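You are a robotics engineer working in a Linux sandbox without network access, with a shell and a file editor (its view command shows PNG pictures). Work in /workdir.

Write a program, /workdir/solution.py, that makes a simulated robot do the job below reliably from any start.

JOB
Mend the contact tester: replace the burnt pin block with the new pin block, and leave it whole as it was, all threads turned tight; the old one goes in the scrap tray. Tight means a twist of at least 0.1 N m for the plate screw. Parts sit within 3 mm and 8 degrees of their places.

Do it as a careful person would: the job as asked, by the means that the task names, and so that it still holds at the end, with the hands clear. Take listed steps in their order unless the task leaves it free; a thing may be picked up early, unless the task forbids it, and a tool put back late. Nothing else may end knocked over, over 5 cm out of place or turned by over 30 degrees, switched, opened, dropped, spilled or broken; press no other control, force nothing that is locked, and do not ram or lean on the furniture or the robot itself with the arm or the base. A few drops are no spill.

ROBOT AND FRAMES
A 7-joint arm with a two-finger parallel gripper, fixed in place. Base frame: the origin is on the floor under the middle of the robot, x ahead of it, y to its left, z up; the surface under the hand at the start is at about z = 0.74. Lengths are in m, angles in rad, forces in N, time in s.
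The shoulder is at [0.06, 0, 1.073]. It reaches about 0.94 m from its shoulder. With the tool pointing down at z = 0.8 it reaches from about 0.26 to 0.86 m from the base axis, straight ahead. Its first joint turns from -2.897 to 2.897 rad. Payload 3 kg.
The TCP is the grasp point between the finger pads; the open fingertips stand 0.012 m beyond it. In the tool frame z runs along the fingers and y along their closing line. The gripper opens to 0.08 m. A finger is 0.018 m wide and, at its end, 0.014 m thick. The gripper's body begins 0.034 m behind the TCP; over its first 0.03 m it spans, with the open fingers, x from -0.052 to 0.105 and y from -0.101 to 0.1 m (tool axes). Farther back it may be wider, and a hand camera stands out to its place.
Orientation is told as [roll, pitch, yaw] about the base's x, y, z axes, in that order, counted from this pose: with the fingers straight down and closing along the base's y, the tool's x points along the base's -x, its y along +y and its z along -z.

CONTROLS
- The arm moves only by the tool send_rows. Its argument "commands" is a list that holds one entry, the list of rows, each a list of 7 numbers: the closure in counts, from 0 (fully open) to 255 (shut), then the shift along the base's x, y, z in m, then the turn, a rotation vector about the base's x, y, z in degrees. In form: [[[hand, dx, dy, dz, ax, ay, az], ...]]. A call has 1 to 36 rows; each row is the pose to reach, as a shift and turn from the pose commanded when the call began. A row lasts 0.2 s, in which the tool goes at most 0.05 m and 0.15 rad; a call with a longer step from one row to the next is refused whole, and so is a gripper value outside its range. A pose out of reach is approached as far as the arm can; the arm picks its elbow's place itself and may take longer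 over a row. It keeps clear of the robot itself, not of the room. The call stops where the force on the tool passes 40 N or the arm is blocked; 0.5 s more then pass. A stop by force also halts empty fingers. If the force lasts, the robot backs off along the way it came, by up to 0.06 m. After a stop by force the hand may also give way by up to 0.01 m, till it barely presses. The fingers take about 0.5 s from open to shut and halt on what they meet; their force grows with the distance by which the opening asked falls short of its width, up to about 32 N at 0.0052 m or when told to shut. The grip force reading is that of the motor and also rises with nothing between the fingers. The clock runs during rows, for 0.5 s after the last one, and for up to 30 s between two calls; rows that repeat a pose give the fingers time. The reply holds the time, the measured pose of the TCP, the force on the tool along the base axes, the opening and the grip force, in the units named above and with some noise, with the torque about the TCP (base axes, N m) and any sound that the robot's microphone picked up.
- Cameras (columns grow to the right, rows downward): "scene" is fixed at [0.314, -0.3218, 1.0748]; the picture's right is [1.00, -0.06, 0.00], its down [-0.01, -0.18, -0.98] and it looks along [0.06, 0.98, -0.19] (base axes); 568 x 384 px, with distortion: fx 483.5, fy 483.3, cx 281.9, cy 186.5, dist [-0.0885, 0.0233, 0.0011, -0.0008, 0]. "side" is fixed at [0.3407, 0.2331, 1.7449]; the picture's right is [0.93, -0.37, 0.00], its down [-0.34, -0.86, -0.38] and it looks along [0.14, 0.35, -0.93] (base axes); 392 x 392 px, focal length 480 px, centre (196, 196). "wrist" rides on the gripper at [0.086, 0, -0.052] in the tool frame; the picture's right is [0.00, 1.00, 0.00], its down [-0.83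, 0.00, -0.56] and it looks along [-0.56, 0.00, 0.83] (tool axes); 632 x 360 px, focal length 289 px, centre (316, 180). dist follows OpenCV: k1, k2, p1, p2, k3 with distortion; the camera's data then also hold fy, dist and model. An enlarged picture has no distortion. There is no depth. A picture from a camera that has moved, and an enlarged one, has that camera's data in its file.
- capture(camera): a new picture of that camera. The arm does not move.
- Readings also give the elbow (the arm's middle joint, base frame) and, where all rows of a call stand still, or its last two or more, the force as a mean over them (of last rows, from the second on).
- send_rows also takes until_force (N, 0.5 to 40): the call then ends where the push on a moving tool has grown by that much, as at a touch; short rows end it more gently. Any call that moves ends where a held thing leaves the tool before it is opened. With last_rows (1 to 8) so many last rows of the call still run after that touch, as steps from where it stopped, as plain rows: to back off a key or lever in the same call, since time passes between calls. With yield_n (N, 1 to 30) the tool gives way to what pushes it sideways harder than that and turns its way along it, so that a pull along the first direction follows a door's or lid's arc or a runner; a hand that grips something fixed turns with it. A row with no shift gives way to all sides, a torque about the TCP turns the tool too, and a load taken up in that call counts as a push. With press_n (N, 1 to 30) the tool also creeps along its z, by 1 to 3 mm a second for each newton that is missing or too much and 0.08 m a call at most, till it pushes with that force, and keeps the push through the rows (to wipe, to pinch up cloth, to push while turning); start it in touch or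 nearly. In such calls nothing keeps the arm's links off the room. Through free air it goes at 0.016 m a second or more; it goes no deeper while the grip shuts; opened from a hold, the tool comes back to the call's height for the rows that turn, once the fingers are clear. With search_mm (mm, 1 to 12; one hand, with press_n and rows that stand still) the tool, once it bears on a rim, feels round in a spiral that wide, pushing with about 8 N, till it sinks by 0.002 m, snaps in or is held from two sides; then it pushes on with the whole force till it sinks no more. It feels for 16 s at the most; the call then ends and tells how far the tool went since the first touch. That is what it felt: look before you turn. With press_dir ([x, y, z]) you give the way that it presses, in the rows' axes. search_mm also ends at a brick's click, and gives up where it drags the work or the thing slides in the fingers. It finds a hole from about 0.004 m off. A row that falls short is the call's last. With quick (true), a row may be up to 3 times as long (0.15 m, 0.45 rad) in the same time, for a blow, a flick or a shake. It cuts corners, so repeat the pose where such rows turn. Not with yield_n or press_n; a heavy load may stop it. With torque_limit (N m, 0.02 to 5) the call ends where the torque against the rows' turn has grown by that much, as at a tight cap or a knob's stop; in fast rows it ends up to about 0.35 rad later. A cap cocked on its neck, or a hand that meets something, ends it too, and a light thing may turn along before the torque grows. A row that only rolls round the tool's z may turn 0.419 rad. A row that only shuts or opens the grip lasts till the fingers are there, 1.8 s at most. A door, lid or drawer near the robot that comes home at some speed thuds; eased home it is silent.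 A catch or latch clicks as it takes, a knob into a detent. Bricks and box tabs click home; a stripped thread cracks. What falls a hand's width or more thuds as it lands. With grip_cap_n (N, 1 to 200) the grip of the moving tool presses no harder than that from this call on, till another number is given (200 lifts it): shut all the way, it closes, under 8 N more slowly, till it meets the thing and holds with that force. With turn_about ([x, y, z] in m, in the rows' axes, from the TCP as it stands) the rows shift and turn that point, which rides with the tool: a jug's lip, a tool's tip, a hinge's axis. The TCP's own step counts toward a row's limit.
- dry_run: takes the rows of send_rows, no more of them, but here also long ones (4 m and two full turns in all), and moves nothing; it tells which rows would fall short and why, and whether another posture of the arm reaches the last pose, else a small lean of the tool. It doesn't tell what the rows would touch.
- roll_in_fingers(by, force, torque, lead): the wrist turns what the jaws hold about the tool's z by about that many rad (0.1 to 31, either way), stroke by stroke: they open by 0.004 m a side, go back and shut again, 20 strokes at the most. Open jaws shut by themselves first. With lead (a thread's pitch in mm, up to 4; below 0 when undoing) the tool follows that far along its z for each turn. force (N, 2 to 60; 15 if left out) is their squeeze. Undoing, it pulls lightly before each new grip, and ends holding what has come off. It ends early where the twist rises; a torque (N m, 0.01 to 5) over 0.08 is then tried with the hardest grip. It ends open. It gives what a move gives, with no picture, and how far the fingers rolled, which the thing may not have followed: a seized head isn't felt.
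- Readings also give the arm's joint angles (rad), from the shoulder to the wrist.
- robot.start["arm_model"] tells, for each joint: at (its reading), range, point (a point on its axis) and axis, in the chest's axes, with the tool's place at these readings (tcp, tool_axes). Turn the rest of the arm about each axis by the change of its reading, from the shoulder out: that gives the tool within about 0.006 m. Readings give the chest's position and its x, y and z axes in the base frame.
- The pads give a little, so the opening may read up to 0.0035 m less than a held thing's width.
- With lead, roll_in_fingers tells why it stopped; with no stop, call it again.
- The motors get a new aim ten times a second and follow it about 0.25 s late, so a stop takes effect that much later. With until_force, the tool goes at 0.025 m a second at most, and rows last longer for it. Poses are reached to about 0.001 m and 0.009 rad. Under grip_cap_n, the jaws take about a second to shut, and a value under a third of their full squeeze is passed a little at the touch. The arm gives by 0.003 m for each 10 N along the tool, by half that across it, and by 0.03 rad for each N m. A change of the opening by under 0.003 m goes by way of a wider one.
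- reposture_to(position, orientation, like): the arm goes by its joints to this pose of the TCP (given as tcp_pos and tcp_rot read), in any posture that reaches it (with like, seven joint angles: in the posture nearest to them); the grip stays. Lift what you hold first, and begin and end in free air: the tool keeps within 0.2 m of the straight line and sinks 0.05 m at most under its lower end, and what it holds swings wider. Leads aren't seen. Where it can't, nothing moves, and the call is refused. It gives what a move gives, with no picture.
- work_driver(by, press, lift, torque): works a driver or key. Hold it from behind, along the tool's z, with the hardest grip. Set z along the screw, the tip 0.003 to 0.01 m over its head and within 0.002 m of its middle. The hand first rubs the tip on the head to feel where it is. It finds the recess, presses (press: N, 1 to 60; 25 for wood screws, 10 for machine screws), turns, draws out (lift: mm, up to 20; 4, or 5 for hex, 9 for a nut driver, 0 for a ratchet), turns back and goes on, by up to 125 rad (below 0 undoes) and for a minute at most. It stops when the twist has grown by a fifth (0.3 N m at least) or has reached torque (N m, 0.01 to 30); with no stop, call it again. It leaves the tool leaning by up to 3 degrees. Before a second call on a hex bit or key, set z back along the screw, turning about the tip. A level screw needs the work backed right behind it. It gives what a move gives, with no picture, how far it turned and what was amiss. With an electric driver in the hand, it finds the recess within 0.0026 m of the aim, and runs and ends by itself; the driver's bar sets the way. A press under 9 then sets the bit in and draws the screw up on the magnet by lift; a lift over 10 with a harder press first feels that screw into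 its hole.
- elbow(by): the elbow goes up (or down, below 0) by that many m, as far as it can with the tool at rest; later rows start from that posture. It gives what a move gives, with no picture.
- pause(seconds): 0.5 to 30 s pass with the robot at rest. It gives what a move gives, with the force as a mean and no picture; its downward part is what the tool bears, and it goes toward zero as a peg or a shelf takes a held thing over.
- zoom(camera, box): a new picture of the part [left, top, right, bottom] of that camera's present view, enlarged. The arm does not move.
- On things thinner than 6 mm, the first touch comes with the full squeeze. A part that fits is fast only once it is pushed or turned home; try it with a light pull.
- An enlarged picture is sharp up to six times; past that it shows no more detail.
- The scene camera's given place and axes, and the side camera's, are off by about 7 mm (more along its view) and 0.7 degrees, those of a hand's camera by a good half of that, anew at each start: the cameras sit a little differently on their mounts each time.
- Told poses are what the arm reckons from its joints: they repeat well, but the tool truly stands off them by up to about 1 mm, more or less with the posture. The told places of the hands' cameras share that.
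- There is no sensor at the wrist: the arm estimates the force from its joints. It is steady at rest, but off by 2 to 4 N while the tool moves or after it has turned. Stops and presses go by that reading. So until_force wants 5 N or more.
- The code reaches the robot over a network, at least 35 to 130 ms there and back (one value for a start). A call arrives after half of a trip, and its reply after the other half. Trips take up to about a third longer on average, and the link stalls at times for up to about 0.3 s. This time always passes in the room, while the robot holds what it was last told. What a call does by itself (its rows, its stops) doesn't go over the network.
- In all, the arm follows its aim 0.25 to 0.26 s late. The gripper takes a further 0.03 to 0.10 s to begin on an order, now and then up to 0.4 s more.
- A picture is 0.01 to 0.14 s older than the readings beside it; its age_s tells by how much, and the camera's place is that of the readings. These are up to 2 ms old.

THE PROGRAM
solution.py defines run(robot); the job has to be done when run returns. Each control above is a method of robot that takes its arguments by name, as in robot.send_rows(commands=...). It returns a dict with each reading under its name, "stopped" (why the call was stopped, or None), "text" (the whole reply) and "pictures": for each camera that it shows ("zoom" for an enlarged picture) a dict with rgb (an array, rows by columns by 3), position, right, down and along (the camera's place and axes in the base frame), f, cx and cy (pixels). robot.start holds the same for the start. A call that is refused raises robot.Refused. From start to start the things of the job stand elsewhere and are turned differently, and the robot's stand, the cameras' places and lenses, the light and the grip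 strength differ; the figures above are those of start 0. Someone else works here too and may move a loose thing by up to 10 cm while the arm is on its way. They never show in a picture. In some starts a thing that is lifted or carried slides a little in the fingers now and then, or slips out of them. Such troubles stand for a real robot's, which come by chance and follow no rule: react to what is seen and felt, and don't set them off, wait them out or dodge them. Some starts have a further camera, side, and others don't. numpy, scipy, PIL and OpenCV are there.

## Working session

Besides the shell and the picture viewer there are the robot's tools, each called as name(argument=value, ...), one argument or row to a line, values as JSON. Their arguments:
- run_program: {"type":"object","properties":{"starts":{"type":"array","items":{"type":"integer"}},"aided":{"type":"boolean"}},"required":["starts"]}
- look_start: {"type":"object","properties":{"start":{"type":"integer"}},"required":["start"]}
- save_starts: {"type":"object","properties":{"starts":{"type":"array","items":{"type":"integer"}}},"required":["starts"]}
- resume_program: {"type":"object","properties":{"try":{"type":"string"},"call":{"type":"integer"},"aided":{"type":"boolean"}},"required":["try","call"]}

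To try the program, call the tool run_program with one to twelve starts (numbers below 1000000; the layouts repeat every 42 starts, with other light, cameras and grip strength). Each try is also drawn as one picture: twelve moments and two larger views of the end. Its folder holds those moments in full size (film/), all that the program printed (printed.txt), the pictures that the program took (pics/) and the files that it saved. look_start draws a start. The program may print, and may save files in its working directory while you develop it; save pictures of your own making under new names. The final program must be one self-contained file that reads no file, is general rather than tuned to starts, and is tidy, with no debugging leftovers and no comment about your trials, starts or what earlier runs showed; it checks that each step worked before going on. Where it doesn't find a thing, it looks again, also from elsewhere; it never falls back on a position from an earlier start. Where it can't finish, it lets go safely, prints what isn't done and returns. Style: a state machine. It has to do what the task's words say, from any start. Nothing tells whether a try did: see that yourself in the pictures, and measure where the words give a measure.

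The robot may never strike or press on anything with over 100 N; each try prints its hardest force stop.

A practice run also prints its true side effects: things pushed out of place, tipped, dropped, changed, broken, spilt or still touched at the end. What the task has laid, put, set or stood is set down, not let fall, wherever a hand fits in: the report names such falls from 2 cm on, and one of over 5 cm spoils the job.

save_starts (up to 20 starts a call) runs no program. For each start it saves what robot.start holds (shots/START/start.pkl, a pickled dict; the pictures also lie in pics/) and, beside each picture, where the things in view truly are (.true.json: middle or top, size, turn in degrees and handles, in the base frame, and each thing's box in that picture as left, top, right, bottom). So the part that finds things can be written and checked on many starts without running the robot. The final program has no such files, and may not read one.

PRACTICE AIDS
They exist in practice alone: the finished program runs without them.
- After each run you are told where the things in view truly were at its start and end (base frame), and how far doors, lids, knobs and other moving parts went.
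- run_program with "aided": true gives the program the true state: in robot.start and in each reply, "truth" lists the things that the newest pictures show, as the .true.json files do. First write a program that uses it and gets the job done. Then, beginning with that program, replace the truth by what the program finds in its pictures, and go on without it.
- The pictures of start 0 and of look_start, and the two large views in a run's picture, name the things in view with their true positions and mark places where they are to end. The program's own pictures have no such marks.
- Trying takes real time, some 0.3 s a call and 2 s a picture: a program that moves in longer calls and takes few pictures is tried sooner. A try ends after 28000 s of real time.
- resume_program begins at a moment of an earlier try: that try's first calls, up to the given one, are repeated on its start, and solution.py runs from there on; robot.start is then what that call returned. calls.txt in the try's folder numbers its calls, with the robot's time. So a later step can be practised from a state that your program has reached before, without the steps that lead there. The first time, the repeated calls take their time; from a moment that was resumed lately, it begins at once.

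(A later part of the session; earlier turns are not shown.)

```bash
cd /workdir; cat src/60_pilot.py src/65_lookout.py src/70_handler.py
```

```text
# ---------------------------------------------------------------- keeping clear

HOVER = 0.06
# A manner in which the open fingers come round a thing: their play, the room round them in mm, its
# cost, and how far aside they come down, so that in shutting they sweep the thing along the table.
Manner = namedtuple("Manner", "play room cost aside")
CENTRED = [Manner(14 * MM, 5, 0.0, 0), Manner(8 * MM, 2.5, 0.6, 0), Manner(5 * MM, 0.5, 1.8, 0)]
SWEEPING = [Manner((8 + 2 * abs(aside)) * MM, 1.5, 1.5, aside * MM) for aside in (12, -12, 24, -24)]


class Pilot:
    """Chooses hand poses and ways between them that are in reach and touch nothing."""

    MARGIN = 12 * MM

    def __init__(self, scene, arm):
        self.scene, self.arm = scene, arm

    def clearance(self, pose, opening, room, *but):
        points, need = hand_spheres(round(opening / MM), room)
        return (self.scene.room(apply(pose, points), *but) - need).min()

    def leeway(self, pose, opening, *but):
        """The clearance of the hand together with what it holds."""
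        held = self.arm.held
        least = self.clearance(pose, opening, 1, held)
        if held:
            least = min(least, self.scene.room(apply(pose @ self.arm.hold, held.shape.skin(6 * MM)), held, *but).min())
        return least

    def can_lower(self, pose, opening, room, *but):
        """Whether the hand can come straight down to a pose."""
        return (all(in_reach(raised(pose, height), 2 * MM) for height in (0, HOVER))
                and all(self.clearance(raised(pose, HOVER * share), opening, room, *but) > -0.5 * MM
                        for share in (0, 0.3, 0.6, 1)))

    def can_close(self, pose, width, thing):
        return self.clearance(pose, width + 2 * MM, 0, thing) > 0

    @staticmethod
    def strain(pose):
        """The cost of a hand pose: a turned wrist counts a little, a stretched arm more."""
        twist = hand_yaw(pose) - bearing_of(place_of(pose))
        return 0.12 * abs(twist - 15 * DEG) + sum(0.3 * (not in_reach(pose, spare * MM)) for spare in (8, 16))

    def release_cost(self, thing, pose, width):
        for play, room, cost, _ in CENTRED if self.can_close(pose, width, thing) else ():
            if self.can_lower(pose, width + play, room, thing):
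                return cost / 2 + self.strain(pose), width + play
        return np.inf, None

    def choose_goal(self, thing, grasp, width, goals):
        """The cost, the index and the opening to let go with, for the best of the goals."""
        best = np.inf, None, None
        for index, (cost, goal) in enumerate(goals):
            if cost + self.strain(goal @ grasp) < best[0]:
                extra, opening = self.release_cost(thing, goal @ grasp, width)
                if cost + extra < best[0]:
                    best = cost + extra, index, opening
        return best

    def options(self, thing, pose):
        """The ways to come at a thing from above, the cheapest first: cost, grasp, width and manner."""
        slides = thing.box(0, pose)[:, 2].min() < TABLE + 3 * MM
        options = [(cost + manner.cost + self.strain(pose @ grasp), grasp @ shift(y=manner.aside), width, manner)
                   for cost, grasp, width in thing.grasps if tilt_of(pose @ grasp @ DOWN) < 50 * DEG
                   for manner in CENTRED + SWEEPING * bool(slides) if width + manner.play < WIDEST + MM]
        return sorted(options, key=lambda option: option[0])

    def serves(self, thing, hand, width, manner, *but):
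        return self.can_lower(hand, width + manner.play, manner.room, *but) and self.can_close(hand, width, thing)

    def can_take(self, thing, pose):
        """Whether the fingers could get at a thing that lay in this pose."""
        return any(self.serves(thing, pose @ grasp, width, manner, thing)
                   for _, grasp, width, manner in self.options(thing, pose))

    def choose_grasp(self, thing, goals):
        """The grasp, its width and the opening to come with that best serve one of the goals."""
        least, best = np.inf, None
        for cost, grasp, width, manner in self.options(thing, thing.pose):
            if cost + min(extra for extra, _ in goals) >= least:
                break
            if self.serves(thing, thing.pose @ grasp, width, manner):
                cost += self.choose_goal(thing, thing.centred(grasp), width, goals)[0]
                if cost < least:
                    least, best = cost, (grasp, width, width + manner.play)
        if best is None:
            raise Awkward(thing)
        return best

    def passable(self, waypoints, opening):
        """Whether a route is clear; near its ends it may be as tight as they are."""
        ends = [(place_of(end), self.leeway(end, opening) - 1.5 * MM) for end in (waypoints[0], waypoints[-1])]
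        poses = []
        for start, end in zip(waypoints, waypoints[1:]):
            count = steps_between(start, end, 12 * MM, 6 * DEG)
            poses += between(start, end, np.arange(1, count + 1) / count)
        return all(map(in_reach, poses[2:])) and all(
            self.leeway(pose, opening) > min(self.MARGIN, *(leeway + 0.1 * norm((place_of(pose) - place)[:2])
                                                            for place, leeway in ends))
            for pose in poses)

    def travel(self, goal, gap=None):
        """Goes to a pose by the shortest clear route; an empty hand arrives opened to the gap."""
        arm = self.arm
        if gap is not None:
            arm.gap = min(arm.gap, gap)
        opening = arm.opening if arm.held else arm.gap
        if arm.miss(goal) > 2 * MM:
            route = next((route for route in self.routes(goal) if self.passable([arm.pose, *route], opening)), None)
            if route is None or self.leeway(goal, opening) < -0.5 * MM:
                raise Setback("there is no clear way for the hand")
            arm.follow(route, 0.1 if arm.held else 0.18)
        if gap is not None and gap > arm.gap:
            arm.grip(gap)

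    def routes(self, goal):
        yield [goal]
        start = self.arm.pose
        for height, back in sorted(product((0, 0.025, 0.05, 0.09, 0.14, 0.2, 0.27), (0, 0.04, 0.1, 0.2)), key=sum):
            top = max(start[2, 3], goal[2, 3]) + height
            corners = [drawn_in(raised(end, top - end[2, 3]), back) for end in (start, goal)
                       if back or top > end[2, 3]]
            yield [*corners, goal]

    def vantage(self, pose, opening):
        """A pose to look from: the one given, drawn in and raised as far as it needs."""
        for back, height in sorted(product(np.arange(0, 0.2, 0.015), np.arange(0, 0.2, 0.03)), key=sum):
            moved = drawn_in(raised(pose, height), back)
            if in_reach(moved, 8 * MM) and self.leeway(moved, opening) > self.MARGIN:
                return moved
        raise Setback("there is no place to look from")


# ---------------------------------------------------------------- looking for things

NARROW = 2 * MM
# Places to look from, in the bench's frame: x, y, z, the yaw and the pitch, and the fingers' gap.
FRONT = (-0.2, 0, 0.43, 0, 10, WIDEST)
BACK = (-0.14, 0, 0.43, 0, 30, NARROW)
OVERVIEWS = (BACK, FRONT, (0, -0.1, 0.38, 90, 25, NARROW), (-0.16, 0.25, 0.38, 0, 22, NARROW),
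             (-0.18, -0.25, 0.4, 0, 22, NARROW), (0, 0.12, 0.38, -75, 25, NARROW))


class Lookout:
    """Takes the camera to where it can see what is needed."""

    def __init__(self, scene, arm, eye, pilot):
        self.scene, self.arm, self.eye, self.pilot = scene, arm, eye, pilot

    def go(self, pose, gap):
        held = self.arm.held
        self.pilot.travel(self.pilot.vantage(pose, self.arm.opening if held else gap), None if held else gap)

    def overview(self, x, y, z, yaw, pitch, gap):
        self.go(self.scene.bench @ camera_pose((x, y, z), yaw * DEG, pitch * DEG), gap)
        return self.eye.wide()

    def face(self, place, yaw, pitch, distance):
        """Points the camera at a place."""
        pose = camera_pose(place, yaw, pitch)
        sight = camera_pose(place, yaw, pitch - 4 * DEG) @ CAMERA
        self.go(shift(*-distance * sight[:3, 2]) @ pose, WIDEST)

    def confirm(self, thing, pose):
        """Takes a close look at where a thing should be. Tells whether it is there."""
        view = self.eye.close(thing.box(20 * MM, pose))
        found = self.scene.refind(view, thing, pose)
        if found.support > SURE:
            thing.pose = found.pose
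        return found.support > SURE

    def views_round(self, place, span, distance):
        """Pictures of a place from three sides."""
        views = []
        for yaw in (-50 * DEG, 30 * DEG, 120 * DEG):
            self.face(place, yaw_of(self.scene.bench) + yaw, 32 * DEG, distance)
            views.append(self.eye.close(place + np.array(list(product((-span, span), repeat=3))) * [1, 1, 0.5]))
        return views

    def measure(self, thing, pose):
        """Measures a loose part's pose in full, starting from a guess. Tells whether it is there."""
        size = thing.shape.radius
        views = self.views_round(apply(pose, thing.core), size + 10 * MM, 0.15 + size)
        support, pose = self.scene.right_way_round(views, thing, pose)
        if support < SURE or not self.scene.is_possible(thing, pose):
            return False
        thing.pose = pose @ turn(z=np.arctan2(-pose[2, 0], pose[2, 1])) if thing.period <= DEG else pose
        return True

    def hunt(self, thing):
        centre, span = np.array([*thing.last_place[:2], TABLE + 0.04]), 0.1 + thing.shape.radius / 2
        found = Hunt(self.scene, self.views_round(centre, span, 0.3), thing).run(centre, span)
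        return found.support > LIKELY and self.measure(thing, found.pose)

    def spot(self, thing, view):
        for found in self.scene.find(view, thing)[:3]:
            if self.confirm(thing, found.pose) and (not thing.grasps or self.measure(thing, thing.pose)):
                return True
            thing.pose = None
        return False

    def search(self, thing):
        """Looks for a thing round its last place or from here, then from one place after another."""
        thing.lose()
        near = self.hunt(thing) if thing.grasps and thing.last_place is not None else self.spot(thing, self.eye.wide())
        if not (near or any(self.spot(thing, self.overview(*place)) for place in OVERVIEWS)):
            raise Setback(f"the {thing.name} is not to be seen")

    def know(self, *things):
        for thing in things:
            if thing is not None and thing.pose is None:
                self.search(thing)

    def still_there(self, thing):
        """Locates a thing anew. Tells whether it was about where it was thought to be."""
        before = thing.pose
        if before is None or not self.confirm(thing, before):
            self.search(thing)
        if before is None:
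            return False
        turned = yaw_of(inv(before) @ thing.pose)
        alike = thing.pose @ turn(z=wrap(turned, thing.period) - turned)
        if norm(thing.box(0, alike) - thing.box(0, before)).max() > 8 * MM:
            return False
        thing.pose = alike
        return True

    def check_hold(self):
        """Measures how the held thing sits in the fingers."""
        arm, thing = self.arm, self.arm.held
        view = self.eye.close(thing.box(12 * MM))
        freedom, screens = slack(1, 0.2, 1, 0.2, 1.5, 0.2), self.scene.bodies(thing)
        near = fit([view], thing.shape, thing.pose, freedom, screens, arm.pose)
        pitches = spread(21 * DEG, np.clip(2 * MM / thing.shape.radius, DEG, 3 * DEG))
        offsets = grid(12 * MM, 12 * MM, MM)[:, [0, 2, 1]] @ arm.pose[:3, :3].T
        found = best_of([Fit(view.support(thing.shape, near, screens) + 0.06, near), self.scene.best_fit(
            view, thing, [arm.pose @ turn(y=pitch) @ arm.hold for pitch in pitches], offsets, MM, freedom, arm.pose)])
        if found.support > LIKELY:
            arm.hold, thing.pose = inv(arm.pose) @ found.pose, found.pose

    def free_spots(self, thing):
        """Goals on bare table, near where the thing is now. Let go of aslant, it rocks upright."""
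        scene = self.scene
        view = self.overview(*FRONT)
        taken = scene.clutter(view) | (norm(chroma(view.rgb) - view.tint) > 0.15)
        ground = grid(*(thing.shape.high[:2] + 25 * MM), 4 * MM)
        places = apply(scene.bench, grid(0.08, 0.3, 0.02) - [0.19, 0, 0])
        spots = []
        for place in sorted(places, key=lambda place: norm(place - place_of(thing.pose))):
            pose = flat(*place[:2], TABLE, yaw_of(scene.base.pose))
            pixels = view.project(apply(pose, ground))
            if view.shows(pixels).all() and not taken[view.index(pixels)].any() and scene.gaps(thing, pose).min() > 0.045:
                spots.append(pose)
                if len(spots) == 4:
                    break
        if not spots:
            raise Setback(f"there is no free place for the {thing.name}")
        yaws = np.arange(0, 2 * np.pi, np.pi if thing.shape.radius > 0.05 else np.pi / 4)
        rests = [*thing.rests, thing.resting(turn(x=25 * DEG)), thing.resting(turn(y=25 * DEG))]
        goals = [(0.05 * rank + 3 * tilt_of(rest), spot @ turn(z=yaw) @ rest)
                 for rest, (rank, spot), yaw in product(sorted(rests, key=tilt_of), enumerate(spots), yaws)]
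        # What stays lying is best set upright later if its top points to the left.
        return [(cost + 1 - goal[:3, 2] @ scene.bench[:3, 1], goal) for cost, goal in goals]

    def screw_lift(self, side):
        """How far a screw's head stands above the nest plate."""
        scene = self.scene
        seat = scene.base.pose @ shift(side * POST_X * MM, 0, SCREW_Z * MM)
        screw = Thing("plate screw", SCREW, period=1)
        for yaw in (0, 30 * DEG):
            self.face(place_of(seat), yaw_of(scene.bench) + yaw, 60 * DEG, 0.16)
            view = self.eye.close(screw.box(15 * MM, seat))
            offsets = np.outer(np.arange(-1, 9, 0.25), [0, 0, MM])
            found = scene.best_fit(view, screw, [seat], offsets, 0.25 * MM, slack(0.15, 0.15, 1))
            if found.support > LIKELY:
                return found.pose[2, 3] - seat[2, 3]
        raise Setback("a plate screw is not to be seen")


# ---------------------------------------------------------------- picking and placing

class Handler:
    """Takes things up and sets them down. Goals are (cost, pose) pairs; the cheapest is preferred."""

    def __init__(self, scene, arm, pilot, lookout):
        self.scene, self.arm, self.pilot, self.lookout = scene, arm, pilot, lookout
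        self.width = None

    def take(self, thing, goals):
        """Picks a thing up in a way that suits one of the goals."""
        for _ in range(4):
            grasp, width, opening = self.pilot.choose_grasp(thing, goals)
            self.pilot.travel(raised(thing.pose @ grasp, HOVER), opening)
            if self.lookout.still_there(thing):
                self.close_on(thing, grasp, width, opening)
                self.lift(HOVER, level=tilt_of(thing.pose) < 25 * DEG)
                return
        raise Setback(f"the {thing.name} does not stay in one place")

    def close_on(self, thing, grasp, width, opening):
        arm, target = self.arm, thing.pose @ grasp
        self.pilot.travel(raised(target, HOVER), opening)
        if not arm.feel(target) and arm.miss(target) > 2.5 * MM:
            raise Setback(f"the fingers met something on their way to the {thing.name}")
        arm.grip(width - 7 * MM)
        if not width - 4 * MM < arm.opening < width + 2 * MM:
            arm.grip(opening)
            raise Setback(f"the fingers did not close on the {thing.name}")
        error = inv(arm.pose) @ target
        arm.held, self.width = thing, width
        arm.hold = shift(error[0, 3], 0, error[2, 3]) @ turn(y=rotvec(error)[1]) @ inv(thing.centred(grasp))

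    def lift(self, height, level=False):
        """Lifts the hand; on the way it can set the held thing level."""
        arm, top = self.arm, raised(self.arm.aim, height)
        if level:
            even = flat(*place_of(top @ arm.hold), yaw_of(arm.held.pose)) @ inv(arm.hold)
            top = even if in_reach(even) else top
        if not (arm.feel(between(arm.aim, top, [min(1, 3 * MM / height)])[0], 12) and arm.feel(top, 12, creep=0)):
            raise Setback("something holds the hand down")

    def bring(self, site, goals):
        """Carries the held thing to over one of the goals, which are given in the site's frame."""
        arm = self.arm
        for _ in range(4):
            frame = np.eye(4) if site is None else site.pose
            _, index, opening = self.pilot.choose_goal(arm.held, inv(arm.hold), self.width,
                                                       [(cost, frame @ goal) for cost, goal in goals])
            if index is None:
                raise Setback(f"the hand cannot bring the {arm.held.name} to its place")
            self.pilot.travel(raised(frame @ goals[index][1] @ inv(arm.hold), HOVER))
            if site in (None, self.scene.base):
                return frame @ goals[index][1], opening
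            if self.lookout.still_there(site):
                return site.pose @ goals[index][1], opening
        raise Setback(f"the {site.name} does not stay in one place")

    def lower(self, goal, depth):
        """Lowers the held thing to a goal; over the last depth it slides onto or into something."""
        arm = self.arm
        for x, y in [(0, 0), (1.5, 0), (-1.5, 0), (0, 1.5), (0, -1.5)]:
            self.lookout.check_hold()
            hand = goal @ inv(arm.hold)
            hand = shift(*apply(turn(z=hand_yaw(hand)), [x * MM, y * MM, 0])) @ hand
            above = raised(hand, depth + 4 * MM)
            self.pilot.travel(raised(hand, max(arm.pose[2, 3], above[2, 3]) - hand[2, 3]))
            if arm.feel(above, creep=0):
                arm.settle(above)
                arm.feel(raised(hand, -1.5 * MM), 8, creep=depth + 8 * MM)
                if arm.held.pose[2, 3] - goal[2, 3] < (1.8 if depth else 3) * MM:
                    return
            self.lift(max(above[2, 3] - arm.pose[2, 3], 0) + 6 * MM)
        raise Setback(f"the {arm.held.name} does not go down to its place")

    def let_go(self, opening):
        self.arm.held = None
        self.arm.grip(opening)
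        self.lift(HOVER)

    def move(self, thing, site, goals, depth=0.0):
        """Moves a thing to one of the goals. Tells whether it is then seen to lie there."""
        self.lookout.know(site, thing)
        if self.arm.held is not thing:
            self.take(thing, [(cost, goal if site is None else site.pose @ goal) for cost, goal in goals])
        goal, opening = self.bring(site, goals)
        self.lower(goal, depth)
        self.let_go(opening)
        thing.pose = goal
        return self.lookout.still_there(thing) and (not depth or norm(place_of(thing.pose) - place_of(goal)) < 2.5 * MM)

    def park(self, thing):
        """Moves a thing to a free place on the table. Tells whether it is then seen to lie there."""
        self.lookout.know(thing)
        return self.move(thing, None, self.lookout.free_spots(thing))

    def unload(self):
        """Sets the held thing, if there is one, down on whatever is under it."""
        arm = self.arm
        if arm.held:
            arm.feel(raised(arm.pose, TABLE - arm.held.box(0)[:, 2].min()), 8, creep=0.1)
            self.let_go(self.width + 8 * MM)
```

```bash
cd /workdir; cat src/80_driver.py
```

```text
# ---------------------------------------------------------------- the electric driver

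class Screwdriver:
    """Works the electric driver, which runs while it is pressed down.

    A bar through its nose sets the way it turns: with the red end pushed in it undoes, with the
    green end pushed in it drives in. The green end points along the driver's x.
    """

    TOUCH, RUN = 5, 12
    TIGHT = 0.2
    RECESS, SEATED = 2.6 * MM, 2.5 * MM
    DEPTH = (RACK_TOP - RACK_FLOOR) * MM

    def __init__(self, scene, arm, eye, pilot, lookout, handler):
        self.scene, self.arm, self.eye = scene, arm, eye
        self.pilot, self.lookout, self.handler = pilot, lookout, handler
        self.thing = scene.driver
        self.bar_out = self.first_yaw = None

    def upright(self, yaw):
        return flat(*apply(self.scene.rack.pose, (0, 0, RACK_FLOOR * MM)), yaw)

    def outward(self):
        """The yaw, square to the rack, at which the red end faces the robot."""
        rack = self.scene.rack.pose
        return bearing_of(place_of(rack)) + wrap(yaw_of(rack) - bearing_of(place_of(rack)), np.pi / 2)

    def locate(self):
        """Measures how the driver stands in its rack, and which end of its bar stands out."""
        scene, thing, views = self.scene, self.thing, []
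        for yaw in (30 * DEG, -30 * DEG):
            self.lookout.face(apply(thing.pose, (0, 0, 0.125)), self.outward() + yaw, 58 * DEG, 0.25)
            views.append(self.eye.wide())
        rack = best_of(scene.refind(view, scene.rack, scene.rack.pose) for view in views)
        if rack.support < SURE:
            raise Setback("the driver rack is not where it was")
        scene.rack.pose = fit(views, RACK, rack.pose, ON_TABLE, scene.bodies(scene.rack))
        pivot = shift(*apply(scene.rack.pose, (0, 0, 0.04)))
        freedom = slack(1.5, 1.5, 0.3, 2, 2, 4)
        poses = [pivot @ turn(*lean) @ inv(pivot) @ self.upright(yaw_of(thing.pose))
                 for lean in grid(5 * DEG, 5 * DEG, DEG)]
        for yaws in ([0], spread(45 * DEG, 5 * DEG)):
            found = scene.best_fit(views[-1], thing, [pose @ turn(z=yaw) for pose, yaw in product(poses, yaws)],
                                   np.zeros((1, 3)), 3 * MM, freedom, pivot)
            if found.support > SURE + 0.15:
                break
        if found.support < SURE:
            thing.lose()
            raise Setback("the electric driver is not in its rack")
        thing.pose = fit(views, DRIVER, found.pose, freedom, scene.bodies(thing), pivot, (12, 8, 5, 3, 2))
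        self.read_bar(views)
        if self.first_yaw is None:
            self.first_yaw = yaw_of(thing.pose)

    def read_bar(self, views):
        thing = self.thing
        away = thing.pose @ turn(z=np.pi / 2 * round(wrap(self.outward() - yaw_of(thing.pose)) / (np.pi / 2)))
        self.bar_out = None
        if abs(wrap(yaw_of(away) - self.outward())) > 15 * DEG:
            return
        inner, outer = (np.median([chroma(view.rgb[view.index(view.project(apply(away, (-x * MM, y * MM, BAR_Z * MM))))])
                                   for view, y in product(views, (-1, 0, 1))], axis=0)[0] - self.eye.tint[0]
                        for x in (BAR_IN - 1, BAR_OUT - 1))
        if -0.35 < inner < 0.6:
            thing.pose = away @ turn(z=np.pi / 2)
        else:
            near, far = ("red", "green") if inner > 0 else ("green", "red")
            thing.pose = away if near == "red" else away @ turn(z=np.pi)
            self.bar_out = near if outer / inner > 0.65 else far

    def in_rack(self, yaw):
        """Goals in the rack; the nearer to the yaw, the cheaper."""
        return [(8 * abs(short), self.upright(yaw + short)) for short in sorted(spread(np.pi, 7.5 * DEG), key=abs)]

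    def grip(self, goals):
        grasp, width, opening = self.pilot.choose_grasp(self.thing, goals)
        self.handler.close_on(self.thing, grasp, width, opening + 10 * MM)

    def choose(self, goals):
        index = self.pilot.choose_goal(self.thing, inv(self.arm.hold), self.handler.width, goals)[1]
        if index is None:
            raise Setback("the hand cannot bring the electric driver to its place")
        return goals[index][1]

    def set_down(self, yaw):
        """With the shaft in the rack, turns the driver toward a yaw as far as it can and lets go."""
        arm, goal = self.arm, self.choose(self.in_rack(yaw))
        for pose in (self.upright(yaw_of(self.thing.pose)), goal):
            if not arm.feel(raised(pose, 6 * MM) @ inv(arm.hold), 12, creep=0):
                raise Setback("the electric driver catches in its rack")
        arm.feel(raised(goal, 0.5 * MM) @ inv(arm.hold), 8, creep=7 * MM)
        arm.send([raised(arm.pose, MM)] * 2)
        self.handler.let_go(WIDEST)

    def turn_to(self, yaw):
        """Turns the driver in its rack, in as many strokes as the arm's reach calls for."""
        self.put_back(yaw)
        for _ in range(8):
            self.locate()
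            if abs(wrap(yaw_of(self.thing.pose) - yaw)) < 9 * DEG:
                return
            self.grip(self.in_rack(yaw))
            self.set_down(yaw)
        raise Setback("the electric driver does not stay turned in its rack")

    def push_in(self, colour):
        """Pushes one end of the bar in with the shut fingers."""
        for reach in (31, 29, 29, None):
            self.turn_to(self.outward() + (colour == "green") * np.pi)
            if self.bar_out not in (colour, None):
                return
            if reach is None:
                raise Setback(f"the {colour} end of the driver's bar does not go in")
            yaw = yaw_of(self.thing.pose) + (colour == "green") * np.pi
            frame = self.upright(yaw)
            _, y, z = apply(inv(frame) @ self.thing.pose, (0, 0, (BAR_Z - 1) * MM))
            away, near, home = (frame @ hand_pose((-x * MM, y, z), 0, 55 * DEG) for x in (75, 56, reach))
            self.pilot.travel(away, 0.0)
            self.arm.settle(near)
            self.arm.feel(home, 8, creep=12 * MM)
            self.arm.follow([away], 0.05)

    def over_screw(self, side):
        """Goals with the tip on the head of a tight screw."""
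        head = apply(self.scene.base.pose, (side * POST_X * MM, 0, (SCREW_Z + SCREW_HEAD) * MM))
        return [(0.0, flat(*head, yaw)) for yaw in self.outward() + spread(np.pi, 15 * DEG)]

    def take(self, colour):
        """Takes the driver out of its rack, with that end of its bar pushed in."""
        if self.arm.held is not self.thing:
            self.push_in(colour)
            self.grip([(0.0, raised(self.thing.pose, 0.02))])
        if self.in_hole():
            start = raised(self.upright(yaw_of(self.thing.pose)), 6 * MM)
            if not self.arm.feel(start @ inv(self.arm.hold), 12):
                raise Setback("the electric driver catches in its rack")
            self.handler.lift(self.DEPTH + 8 * MM)

    def in_hole(self):
        tip = apply(inv(self.scene.rack.pose), place_of(self.thing.pose))
        return norm(tip[:2]) < 10 * MM and tip[2] < (RACK_TOP - 10) * MM and tilt_of(self.thing.pose) < 12 * DEG

    def put_back(self, yaw):
        """Stands the driver in its rack, wherever it is now."""
        arm, thing = self.arm, self.thing
        self.lookout.know(thing)
        if not self.in_hole():
            goals = [(0.0, raised(goal, 0.02)) for _, goal in self.in_rack(yaw)]
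            if arm.held is not thing:
                self.handler.take(thing, goals)
            goal = self.choose(goals)
            self.pilot.travel(raised(goal, HOVER) @ inv(arm.hold))
            self.handler.lower(raised(goal, self.DEPTH - 0.035), 0.015)
        if arm.held is thing:
            self.set_down(yaw)

    def engage(self, side, lift, attempt):
        """Sets the bit on a screw; later attempts try round the first. Gives the tight head's top."""
        arm = self.arm
        x, y = [(0, 0), (0, 0), (1.5, 0), (-1.5, 0), (0, 1.5), (0, -1.5)][attempt % 6]
        goal = self.choose(self.over_screw(side)) @ shift(x * MM, y * MM)
        self.pilot.travel(raised(goal, 0.025) @ inv(arm.hold))
        self.lookout.check_hold()
        arm.settle(raised(goal, (SCREW_TRAVEL + 4) * MM) @ inv(arm.hold))
        arm.feel(raised(goal, lift + MM) @ inv(arm.hold), 8, creep=10 * MM)
        arm.press(self.TOUCH, 6)
        return goal

    def tip_height(self, goal):
        """How far the screw's head stands up, if the bit is in its recess."""
        return self.thing.pose[2, 3] - goal[2, 3] + self.RECESS

    def ease_off(self):
        self.arm.send([raised(self.arm.aim, 4 * MM)] * 2)

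    def undo(self, side, lift, attempt):
        arm, goal = self.arm, self.engage(side, lift, attempt)
        heights = [self.tip_height(goal)]
        while len(heights) < 12 and (len(heights) < 3 or abs(heights[-1] - heights[-2]) > 0.15 * MM):
            arm.press(self.RUN, 5)
            heights.append(self.tip_height(goal))
        self.ease_off()
        self.handler.lift(5 * MM)
        arm.follow([drawn_in(raised(arm.pose, MM), 12 * MM)], 0.02)
        self.handler.lift(15 * MM)
        if heights[-1] < (SCREW_TRAVEL - 2) * MM:
            raise Setback("the screw did not come up")

    def drive(self, start):
        """Runs the driver for 4 s, turning along a little to feel the twist. Tells whether it ran freely."""
        aim, tip = self.arm.aim, place_of(self.thing.pose)
        start, yaw = raised(start, aim[2, 3] - start[2, 3]), yaw_of(aim @ inv(start))
        return self.arm.send([swung(start, tip, yaw - 0.1 * DEG * row) for row in range(1, 21)],
                             press_n=self.RUN, press_dir=[0, 0, -1], torque_limit=self.TIGHT)

    def tighten(self, side, lift, attempt):
        """Drives a screw down till it has twice stalled the driver, with the twist of a tight screw."""
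        goal = self.engage(side, lift, attempt)
        start, height, stalls = self.arm.aim, self.tip_height(goal), 0
        for _ in range(7):
            stalled = not self.drive(start)
            before, height = height, self.tip_height(goal)
            stalls += stalled and height < self.SEATED
            if stalls == 2 or not stalled and height > max(self.SEATED, before - MM):
                break
        self.ease_off()
        self.handler.lift(25 * MM)
        if stalls < 2:
            raise Setback("the screw did not come tight" if height < self.SEATED else "the screw did not go down")


class Rake:
    """Uses the held driver's tip to push a part that the fingers cannot get at."""

    def __init__(self, scene, arm, pilot, handler):
        self.scene, self.arm, self.pilot, self.handler = scene, arm, pilot, handler

    def ways_out(self, part, frame):
        """Shifts along a frame's axes after which the part could be taken, the short ones first."""
        for way in sorted(grid(0.08, 0.08, 0.02), key=lambda way: np.abs(way).sum())[1:]:
            pose = shift(*frame[:3, :3] @ way) @ part.pose
            if self.scene.gaps(part, pose).min() > 8 * MM and self.pilot.can_take(part, pose):
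                yield way

    def strokes(self, part):
        """Pushes toward open ground, each as the tip's start and the part's travel."""
        middle, size = part.middle(), max(part.shape.radius, 20 * MM)
        level = next(axis for axis in part.pose[:3, :3].T if abs(axis[2]) < 0.6)
        frame = flat(*middle[:2], part.box(0)[:, 2].min() + 4 * MM, np.arctan2(level[1], level[0]))
        half = np.abs(apply(inv(frame), part.box(0))).max(0)
        holes = [apply(part.pose, (*hole, part.core[2])) for hole in sorted(part.shape.holes, key=norm)
                 if abs(part.pose[2, 2]) > 0.6]
        for way in self.ways_out(part, frame):
            for leg in sorted(np.diag(np.clip(way, -size, size))[way != 0], key=norm, reverse=True):
                travel = frame[:3, :3] @ leg
                if all(self.scene.gaps(part, shift(*travel * share) @ part.pose).min() > 0 for share in (0.3, 0.6, 1)):
                    for start in [apply(frame, -unit(leg) * (half + 7 * MM)), *holes]:
                        yield start, travel

    def hand_for(self, part, tip, travel):
        """A hand pose from which the tip can make a stroke, if there is one."""
        for lean, yaw in product(np.arange(0, 35, 10) * DEG, spread(np.pi, 30 * DEG)):
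            hand = flat(*tip, bearing_of(tip)) @ turn(y=-lean) @ turn(z=yaw) @ inv(self.arm.hold)
            poses = [raised(shift(*travel * share) @ hand, height) for share, height in product((0, 0.5, 1), (0, HOVER))]
            if all(in_reach(pose, 10 * MM) and self.pilot.leeway(pose, self.arm.opening, part) > MM for pose in poses):
                return hand
        return None

    def push(self, part):
        arm = self.arm
        for tip, travel in self.strokes(part):
            stroke = travel + 4 * MM * unit(travel)
            hand = self.hand_for(part, tip, stroke)
            if hand is not None:
                self.pilot.travel(raised(hand, HOVER))
                arm.feel(hand, 8, creep=25 * MM)
                part.pose = shift(*travel) @ part.pose
                arm.feel(shift(*stroke) @ arm.aim, 10, creep=20 * MM)
                self.handler.lift(HOVER)
                return
        raise Setback(f"there is no way to get at the {part.name}")
```

```bash
cd /workdir; cat src/90_job.py; cat dev/wrap.py; cat dev/x3.py
```

```text
# ---------------------------------------------------------------- the job

class State(Enum):
    """The job's states in their order, then the detours. Each is run by Job's method of that name."""

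    FIND_TESTER = "find the tester"
    MAP_TABLE = "find the tools and the tray"
    CALIBRATE = "measure the tester closely"
    FIND_NEW_BLOCK = "find the new pin block"
    UNDO_SCREWS = "undo the plate screws"
    STOW_DRIVER = "stand the driver in its rack"
    CHECK_LOOSE = "see that the screws are loose"
    SET_TO_DRIVE = "set the driver to drive in"
    TAKE_APART = "take off the nest plate, the spacers and the keeper plate"
    SCRAP_BURNT_BLOCK = "put the burnt pin block in the scrap tray"
    PUT_TOGETHER = "fit the new pin block, the keeper plate, the spacers and the nest plate"
    TIGHTEN_SCREWS = "tighten the plate screws"
    RETURN_DRIVER = "put the driver back as it stood"
    INSPECT = "inspect the work"
    DONE = "done"
    RAKE_PART = "push a part out into the open"
    STOW_RAKE = "put the driver away and look at the pushed part"
    TURN_PART = "set a part down the right way"


STAGES = list(State)[:list(State).index(State.DONE)]


class Job:
    """The state machine. A state gives the next one; after a setback it is entered again."""

    TRIES, MOST_STEPS = 6, 70
    SIDES = (1, -1)

    def __init__(self, robot):
        self.robot = robot
        self.scene = scene = Scene()
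        self.arm = arm = Arm(robot)
        self.eye = Eye(robot, arm)
        self.pilot = Pilot(scene, arm)
        self.lookout = Lookout(scene, arm, self.eye, self.pilot)
        self.handler = Handler(scene, arm, self.pilot, self.lookout)
        self.driver = Screwdriver(scene, arm, self.eye, self.pilot, self.lookout, self.handler)
        self.rake = Rake(scene, arm, self.pilot, self.handler)
        self.views = []
        self.stage, self.awkward, self.setbacks = State.FIND_TESTER, None, 0
        self.tight_heads, self.lifts = {}, dict.fromkeys(self.SIDES, 0.0)
        self.to_undo, self.to_tighten = list(self.SIDES), list(self.SIDES)
        self.to_remove = [scene.nest, *scene.spacers, scene.keeper]
        self.to_fit = [scene.fresh, scene.keeper, *scene.spacers, scene.nest]

    def run(self):
        state = self.stage
        for _ in range(self.MOST_STEPS):
            state = self.step(state)
            if state is State.DONE:
                print("The contact tester is mended.")
                return
            if self.setbacks == self.TRIES:
                break
        self.give_up()

    def step(self, state):
        if state in STAGES:
            self.stage = state
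        try:
            if self.setbacks:
                self.back_off()
            state, self.setbacks = getattr(self, state.name.lower())(), 0
        except (Setback, self.robot.Refused) as trouble:
            print(f"Trying to {state.value}: {trouble}.")
            self.setbacks += 1
            if isinstance(trouble, Awkward) and trouble.thing is not self.scene.driver:
                self.awkward = trouble.thing
                handy = state in STAGES and self.pilot.can_take(self.awkward, self.awkward.pose)
                return State.TURN_PART if handy else State.RAKE_PART
        return state

    def back_off(self):
        if self.pilot.leeway(self.arm.pose, self.arm.opening) < 3 * MM:
            self.arm.feel(raised(self.arm.pose, HOVER), 12, creep=0)

    def put_away(self):
        if self.arm.held is self.scene.driver:
            self.driver.put_back(self.driver.first_yaw)
        elif self.arm.held:
            self.handler.park(self.arm.held)

    def give_up(self):
        """Lets go as safely as it can, and tells what is left undone."""
        for way in (self.back_off, self.put_away, self.handler.unload):
            with suppress(Setback, self.robot.Refused):
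                way()
        print("Not done:", "; ".join(state.value for state in STAGES[STAGES.index(self.stage):]) + ".")

    def measure_lifts(self):
        self.lifts = {side: self.lookout.screw_lift(side) - self.tight_heads[side] for side in self.SIDES}

    def is_scrapped(self):
        x, y, z = np.abs(apply(inv(self.scene.tray.pose), self.scene.burnt.middle())) / MM
        return x < 35 and y < 28 and z < 24

    def align(self, view, reaches):
        """Fits the tester and the camera's mount to all the pictures so far."""
        self.views.append(view)
        self.scene.set_tester(fit(self.views, WHOLE_TESTER, self.scene.base.pose, slack(20, 20, 3, 0, 0, 5),
                                  reaches=reaches, mount=slack(5, 5, 5, 0.6, 0.6, 0.6)))
        self.eye.mount = inv(view.told) @ view.pose

    # The states

    def find_tester(self):
        tester = Thing("tester", WHOLE_TESTER, "blue", core=(0, 0, SCREW_Z))
        for bearing in np.array([45, 0, 90, -45, -90]) * DEG + self.setbacks * 8 * DEG:
            place = SHOULDER + [0.45 * np.cos(bearing), 0.45 * np.sin(bearing), 0.11]
            self.lookout.go(camera_pose(place, bearing, 28 * DEG), WIDEST)
            view = self.eye.wide()
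            found = best_of(self.scene.find(view, tester, slack(10, 10, 8, 0, 0, 6)))
            if found.support > SURE:
                self.scene.set_tester(found.pose)
                self.views = [view]
                return State.MAP_TABLE
        raise Setback("the tester is not to be seen")

    def map_table(self):
        scene = self.scene
        front = self.lookout.overview(*FRONT)
        self.align(front, (12, 8, 5, 3, 2))
        bare = front.project(apply(scene.bench, grid(0.1, 0.3, 0.02) - [0.2, 0, 0]))
        self.eye.tint = chroma(np.median(front.rgb[front.index(bare)], axis=0))
        for place in OVERVIEWS:
            view = self.lookout.overview(*place)
            self.align(view, (12, 8, 5, 3, 2))
            if scene.rack.pose is None:
                scene.rack.pose = best_of(scene.find(view, Thing("rack", FULL_RACK, "red", core=(0, 0, 172)))).pose
            if scene.rack.pose is not None:
                scene.driver.pose = self.driver.upright(self.driver.outward())
                for thing in (scene.tray, scene.leaflet, scene.stand):
                    if thing.pose is None:
                        thing.pose = best_of(scene.find(view, thing)).pose
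                if scene.leaflet.pose is not None:
                    break
        if scene.rack.pose is None:
            raise Setback("the electric driver is not to be seen")
        return State.CALIBRATE

    def calibrate(self):
        scene = self.scene
        for yaw, pitch, distance in [(0, 59, 0.19), (-50, 34, 0.18), (0, 34, 0.16), (90, 15, 0.18), (125, 34, 0.19)]:
            middle = apply(scene.base.pose, (0, 0, POST_TOP * MM))
            self.lookout.face(middle, yaw_of(scene.bench) + yaw * DEG, pitch * DEG, distance)
            self.align(self.eye.close(scene.nest.box(10 * MM)), (24, 16, 10, 6, 3, 2))
        if np.median([view.support(WHOLE_TESTER, scene.base.pose, ()) for view in self.views]) < SURE:
            raise Setback("the pictures of the tester do not agree")
        self.tight_heads = {side: self.lookout.screw_lift(side) for side in self.SIDES}
        return State.FIND_NEW_BLOCK

    def find_new_block(self):
        scene = self.scene
        view = self.lookout.overview(*BACK)
        for thing in (scene.rack, scene.leaflet, scene.stand):
            found = NO_FIT if thing.pose is None else scene.refind(view, thing, thing.pose)
            if found.support > LIKELY:
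                thing.pose = found.pose
        scene.driver.pose = self.driver.upright(self.driver.outward())
        self.lookout.still_there(scene.tray)
        self.lookout.search(scene.fresh)
        return State.UNDO_SCREWS

    def undo_screws(self):
        side = self.to_undo[0]
        self.driver.take("red")
        self.driver.undo(side, self.lifts[side], self.setbacks)
        self.to_undo.pop(0)
        return State.UNDO_SCREWS if self.to_undo else State.STOW_DRIVER

    def stow_driver(self):
        self.driver.put_back(self.driver.outward() + np.pi)
        return State.CHECK_LOOSE

    def check_loose(self):
        self.measure_lifts()
        self.to_undo = [side for side in self.SIDES if self.lifts[side] < (SCREW_TRAVEL - 1.2) * MM]
        return State.UNDO_SCREWS if self.to_undo else State.SET_TO_DRIVE

    def set_to_drive(self):
        self.driver.push_in("green")
        return State.TAKE_APART

    def take_apart(self):
        part = self.to_remove[0]
        if not self.handler.park(part):
            raise Setback(f"the {part.name} is not where it was set down")
        self.to_remove.pop(0)
        return State.TAKE_APART if self.to_remove else State.SCRAP_BURNT_BLOCK

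    def scrap_burnt_block(self):
        burnt, tray = self.scene.burnt, self.scene.tray
        goals = [(3 * tilt_of(rest), flat(0, 0, TRAY_FLOOR * MM, yaw * DEG) @ rest)
                 for rest, yaw in product(burnt.rests, range(0, 360, 30))]
        try:
            self.handler.move(burnt, tray, goals)
        except Awkward:
            if not self.is_scrapped():
                raise
        if not self.is_scrapped():
            raise Setback("the burnt pin block is not in the tray")
        return State.PUT_TOGETHER if self.to_fit else State.INSPECT

    def put_together(self):
        scene, part = self.scene, self.to_fit[0]
        seat = scene.seats[part]
        ways_up = [seat, part.reversals(seat)[0]] if part in scene.spacers else [seat]
        goals = [(0.0, way @ turn(z=yaw)) for way in ways_up
                 for yaw in np.arange(0, 359 * DEG, max(part.period, 45 * DEG))]
        depth = 6 * MM if part is scene.fresh else (POST_TOP + 6 * (part is scene.nest)) * MM - seat[2, 3]
        if not self.handler.move(part, scene.base, goals, depth):
            raise Setback(f"the {part.name} does not sit in its place")
        self.to_fit.pop(0)
        return State.PUT_TOGETHER if self.to_fit else State.TIGHTEN_SCREWS

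    def tighten_screws(self):
        side = self.to_tighten[0]
        self.driver.take("green")
        self.driver.tighten(side, self.lifts[side], self.setbacks)
        self.to_tighten.pop(0)
        return State.TIGHTEN_SCREWS if self.to_tighten else State.RETURN_DRIVER

    def return_driver(self):
        self.driver.turn_to(self.driver.first_yaw)
        return State.INSPECT

    def inspect(self):
        scene = self.scene
        self.measure_lifts()
        self.to_tighten = [side for side in self.SIDES if self.lifts[side] > 1.5 * MM]
        if self.to_tighten:
            return State.TIGHTEN_SCREWS
        self.lookout.know(scene.tray)
        self.lookout.face(scene.tray.middle(), yaw_of(scene.bench), 15 * DEG, 0.25)
        for thing in (scene.tray, scene.burnt):
            self.lookout.still_there(thing)
        if not self.is_scrapped():
            return State.SCRAP_BURNT_BLOCK
        self.lookout.overview(*FRONT)
        return State.DONE

    def rake_part(self):
        self.driver.take("green")
        self.rake.push(self.awkward)
        return State.STOW_RAKE

    def stow_rake(self):
        self.driver.put_back(self.driver.outward() + np.pi)
        if not self.lookout.measure(self.awkward, self.awkward.pose):
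            self.awkward.lose()
        return self.stage

    def turn_part(self):
        self.handler.park(self.awkward)
        return self.stage


def run(robot):
    Job(robot).run()


# ======== dev wrapper
import time, pickle, traceback, os
np.set_printoptions(precision=1, suppress=True, linewidth=250)
_L = open('log.txt', 'w'); _J = [None]; _N = [0]; _T = [0]; _C = [0]; _TR = [None]
def _log(*a): print('%6.1f' % _T[0], *a, file=_L, flush=True)
def _rel(p):
    b = _J[0].scene.base.pose if _J[0] else None
    return p if b is None else inv(b) @ p
def _p(p):
    if p is None: return 'None'
    q = _rel(p); y = yaw_of(q); return '%s y%.1f l%s' % (place_of(q) / MM, y / DEG, rotvec(q @ turn(z=-y))[:2] / DEG)
def _wrap(cls, name):
    def deco(f):
        old = getattr(cls, name); setattr(cls, name, lambda s, *a, **k: f(old, s, *a, **k))
    return deco
@_wrap(Arm, 'read')
def _(old, s, r):
    old(s, r); _T[0] = r['time_s']
    _log('   ', _p(s.pose @ DOWN), 'F', s.force, 'T%.2f o%.1f' % (s.twist, s.opening / MM), r.get('heard') or '', (s.stopped or '')[:150])
@_wrap(Arm, 'send')
def _(old, s, poses, **k):
    _log('  >', _p(poses[-1] @ DOWN), len(poses), k or '', 'gap%.0f' % (s.gap / MM))
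    if _T[0] > LIMIT: raise SystemError('too long')
    return old(s, poses, **k)
class _R:
    def __init__(s, r): s.r = r
    def __getattr__(s, n): return getattr(s.r, n)
    def capture(s, **k): r = s.r.capture(**k); _TR[0] = r.get('truth'); return r
    def zoom(s, **k): r = s.r.zoom(**k); _TR[0] = r.get('truth'); return r
@_wrap(Eye, 'develop')
def _(old, s, pic):
    v = old(s, pic); _N[0] += 1; v.n = _N[0]; sc = _J[0].scene
    pickle.dump(dict(picture=pic, mount=s.mount, tint=s.tint, opening=s.arm.opening, truth=_TR[0], hold=s.arm.hold, held=s.arm.held and s.arm.held.name,
                     poses={t.name: t.pose for t in sc.things}), open('v%03d.pkl' % v.n, 'wb'))
    _log('PIC', v.n, 'f%.0f' % v.focal, 'bias', (place_of(s.arm.pose) - place_of(s.arm.told)) / MM); return v
@_wrap(Scene, 'best_fit')
def _(old, s, v, th, *a, **k):
    f = old(s, v, th, *a, **k); _log('FIT', v.n, th.name, '%.2f' % f.support, _p(f.pose)); return f
@_wrap(Lookout, 'check_hold')
def _(old, s, *a):
    h = s.arm.hold; r = old(s, *a); d = s.arm.hold @ inv(h)
    _log('HOLD', s.arm.held.name, place_of(d) / MM, rotvec(d) / DEG, 'origin', (place_of(s.arm.hold) - place_of(h)) / MM); return r
def _trace(cls, name, show=lambda s, r: r):
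    @_wrap(cls, name)
    def _(old, s, *a, **k):
        t = time.process_time(); r = old(s, *a, **k); _log(name.upper(), show(s, r), 'cpu%.1f' % (time.process_time() - t)); return r
_trace(Lookout, 'screw_lift')
_trace(Screwdriver, 'locate', lambda s, r: (_p(s.thing.pose), s.bar_out, _p(s.scene.rack.pose)))
_trace(Screwdriver, 'tip_height', lambda s, r: ('%.2f' % (r / MM), _p(s.thing.pose), s.arm.twist))
_trace(Pilot, 'choose_grasp', lambda s, r: (place_of(r[0]) / MM, yaw_of(r[0] @ DOWN) // DEG, tilt_of(r[0] @ DOWN) // DEG, r[1:]))
_trace(Handler, 'lower', lambda s, r: (s.arm.held.name, _p(s.arm.held.pose)))
for _s in set(State) - {State.DONE}: _trace(Job, _s.name.lower(), lambda s, r: '=> STATE ' + r.name)
_si = Setback.__init__
def _init(s, *a): _log('SETBACK', *a); _si(s, *a)
Setback.__init__ = _init
LIMIT = 2500
def run(robot):
    t = time.time(); _J[0] = j = Job(_R(robot))
    try: j.run()
    except Exception: print(traceback.format_exc()[-900:])
    print('sim %.0f real %.0f cpu %.0f pics %d' % (_T[0], time.time() - t, time.process_time(), _N[0]))
_trace(Hunt, 'run', lambda s, r: ('HUNT %.2f' % r.support, _p(r.pose)))
_trace(Scene, 'right_way_round', lambda s, r: ('%.2f' % r.support, _p(r.pose)))

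def _screws(j, tag):
    p = j.robot.start['pictures']['scene']
    j.robot.capture(camera='scene'); o = []
    for t in _TR[0] or []:
        if t['name'] in ('plate screw', 'nest plate'):
            o.append('%s %s t%s' % (t['name'][:1], apply(inv(j.scene.base.pose), t['centre']) / MM, t['tilt']))
    _log('SCREWS', tag, *sorted(o))
    return [t for t in _TR[0] or [] if t['name'] == 'plate screw' and (t['tilt'] > 9 or t['centre'][2] > .8305)]
def x_nest(way):
    Job.find_new_block = lambda s: State.UNDO_SCREWS
    def go(j):
        S, arm, H = j.scene, j.arm, j.handler
        goal = S.base.pose @ S.seats[S.nest]
        H.take(S.nest, [(0, goal)]); j.lookout.check_hold()
        at = lambda x, y, z: goal @ shift(x * MM, y * MM, z * MM) @ inv(arm.hold)
        def down(x, y, z0, z1): arm.send([at(x, y, z) for z in np.arange(z0, z1 - .01, -1.0)])
        def spiral(z, r):
            n = 24; a = np.arange(1, n + 1) * np.pi / 4; rr = r * np.minimum(np.arange(1, n + 1) / 3, np.linspace(1.15, 0, n)).clip(0, 1)
            arm.send([at(q * np.cos(b), q * np.sin(b), z) for q, b in zip(rr, a)])
        def up(): arm.follow([at(0, 0, 20)], 0.02)
        k = 0
        for off, wig in [(0, 0), (1, 0), (1.6, 0), (2.2, 2.5), (2.2, 0), (2.8, 2.5), (2.8, 1.5), (2.8, 0), (3.5, 2.5), (3.5, 0)]:
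            k += 1; x, y = off * np.cos(way * k), off * np.sin(way * k)
            arm.follow([at(x, y, 13)], 0.03); down(x, y, 13, 8 if wig else 7)
            _screws(j, 'off %.1f' % off)
            arm.follow([at(0, 0, 8 if wig else 7)], 0.01)
            if wig: spiral(8, wig)
            down(0, 0, 7, 1)
            bad = _screws(j, ' seated wig %.1f' % wig)
            for wig in (0, 2.5, 3.5):
                if bad:
                    up(); _screws(j, '  lifted'); arm.follow([at(0, 0, 13)], 0.03); down(0, 0, 13, 8)
                    if wig: spiral(8, wig)
                    down(0, 0, 7, 1); bad = _screws(j, '  again wig %.1f' % wig)
            up()
        down(0, 0, 20, 0); H.let_go(.072)
        return State.DONE
    Job.set_to_drive = go
def x_tight():
    Job.find_new_block = lambda s: State.UNDO_SCREWS
    def undo(self, side, lift, attempt):
        goal = self.engage(side, lift, attempt); h = self.tip_height(goal)
        for _ in range(6):
            self.arm.press(self.RUN, 4)
            if self.tip_height(goal) > h + MM: break
        self.ease_off(); self.handler.lift(25 * MM)
    Screwdriver.undo = undo
    def cl(s):
        s.measure_lifts(); s.robot.capture(camera='scene'); print([(t['centre'], t['yaw']) for t in _TR[0] if t['name'] == 'plate screw']); return State.TIGHTEN_SCREWS
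    Job.check_loose = cl
    old = Screwdriver.drive
    def drive(s, start):
        r = old(s, start); _J[0].robot.capture(camera='scene'); _log('YAWS', r, [(t['centre'][2], t['yaw']) for t in _TR[0] if t['name'] == 'plate screw']); return r
    Screwdriver.drive = drive
    def _rd(s): s.driver.put_back(s.driver.first_yaw); s.measure_lifts(); return State.DONE
    Job.return_driver = _rd
def x_drop(name, share, until='TAKE_APART'):
    old, done = Arm.follow, []
    def follow(s, w, speed):
        if s.held and name in s.held.name and not done and norm(place_of(w[-1]) - place_of(s.pose)) > .05:
            done.append(1); old(s, [*w[:-1], between(([s.pose] + w)[-2], w[-1], [share])[0]], speed)
            s.robot.send_rows(commands=[[[int(255 * (1 - (s.opening + .004) / .08)), 0, 0, 0, 0, 0, 0]] * 2]); _log('DROPPED')
        return old(s, w, speed)
    Arm.follow = follow
```

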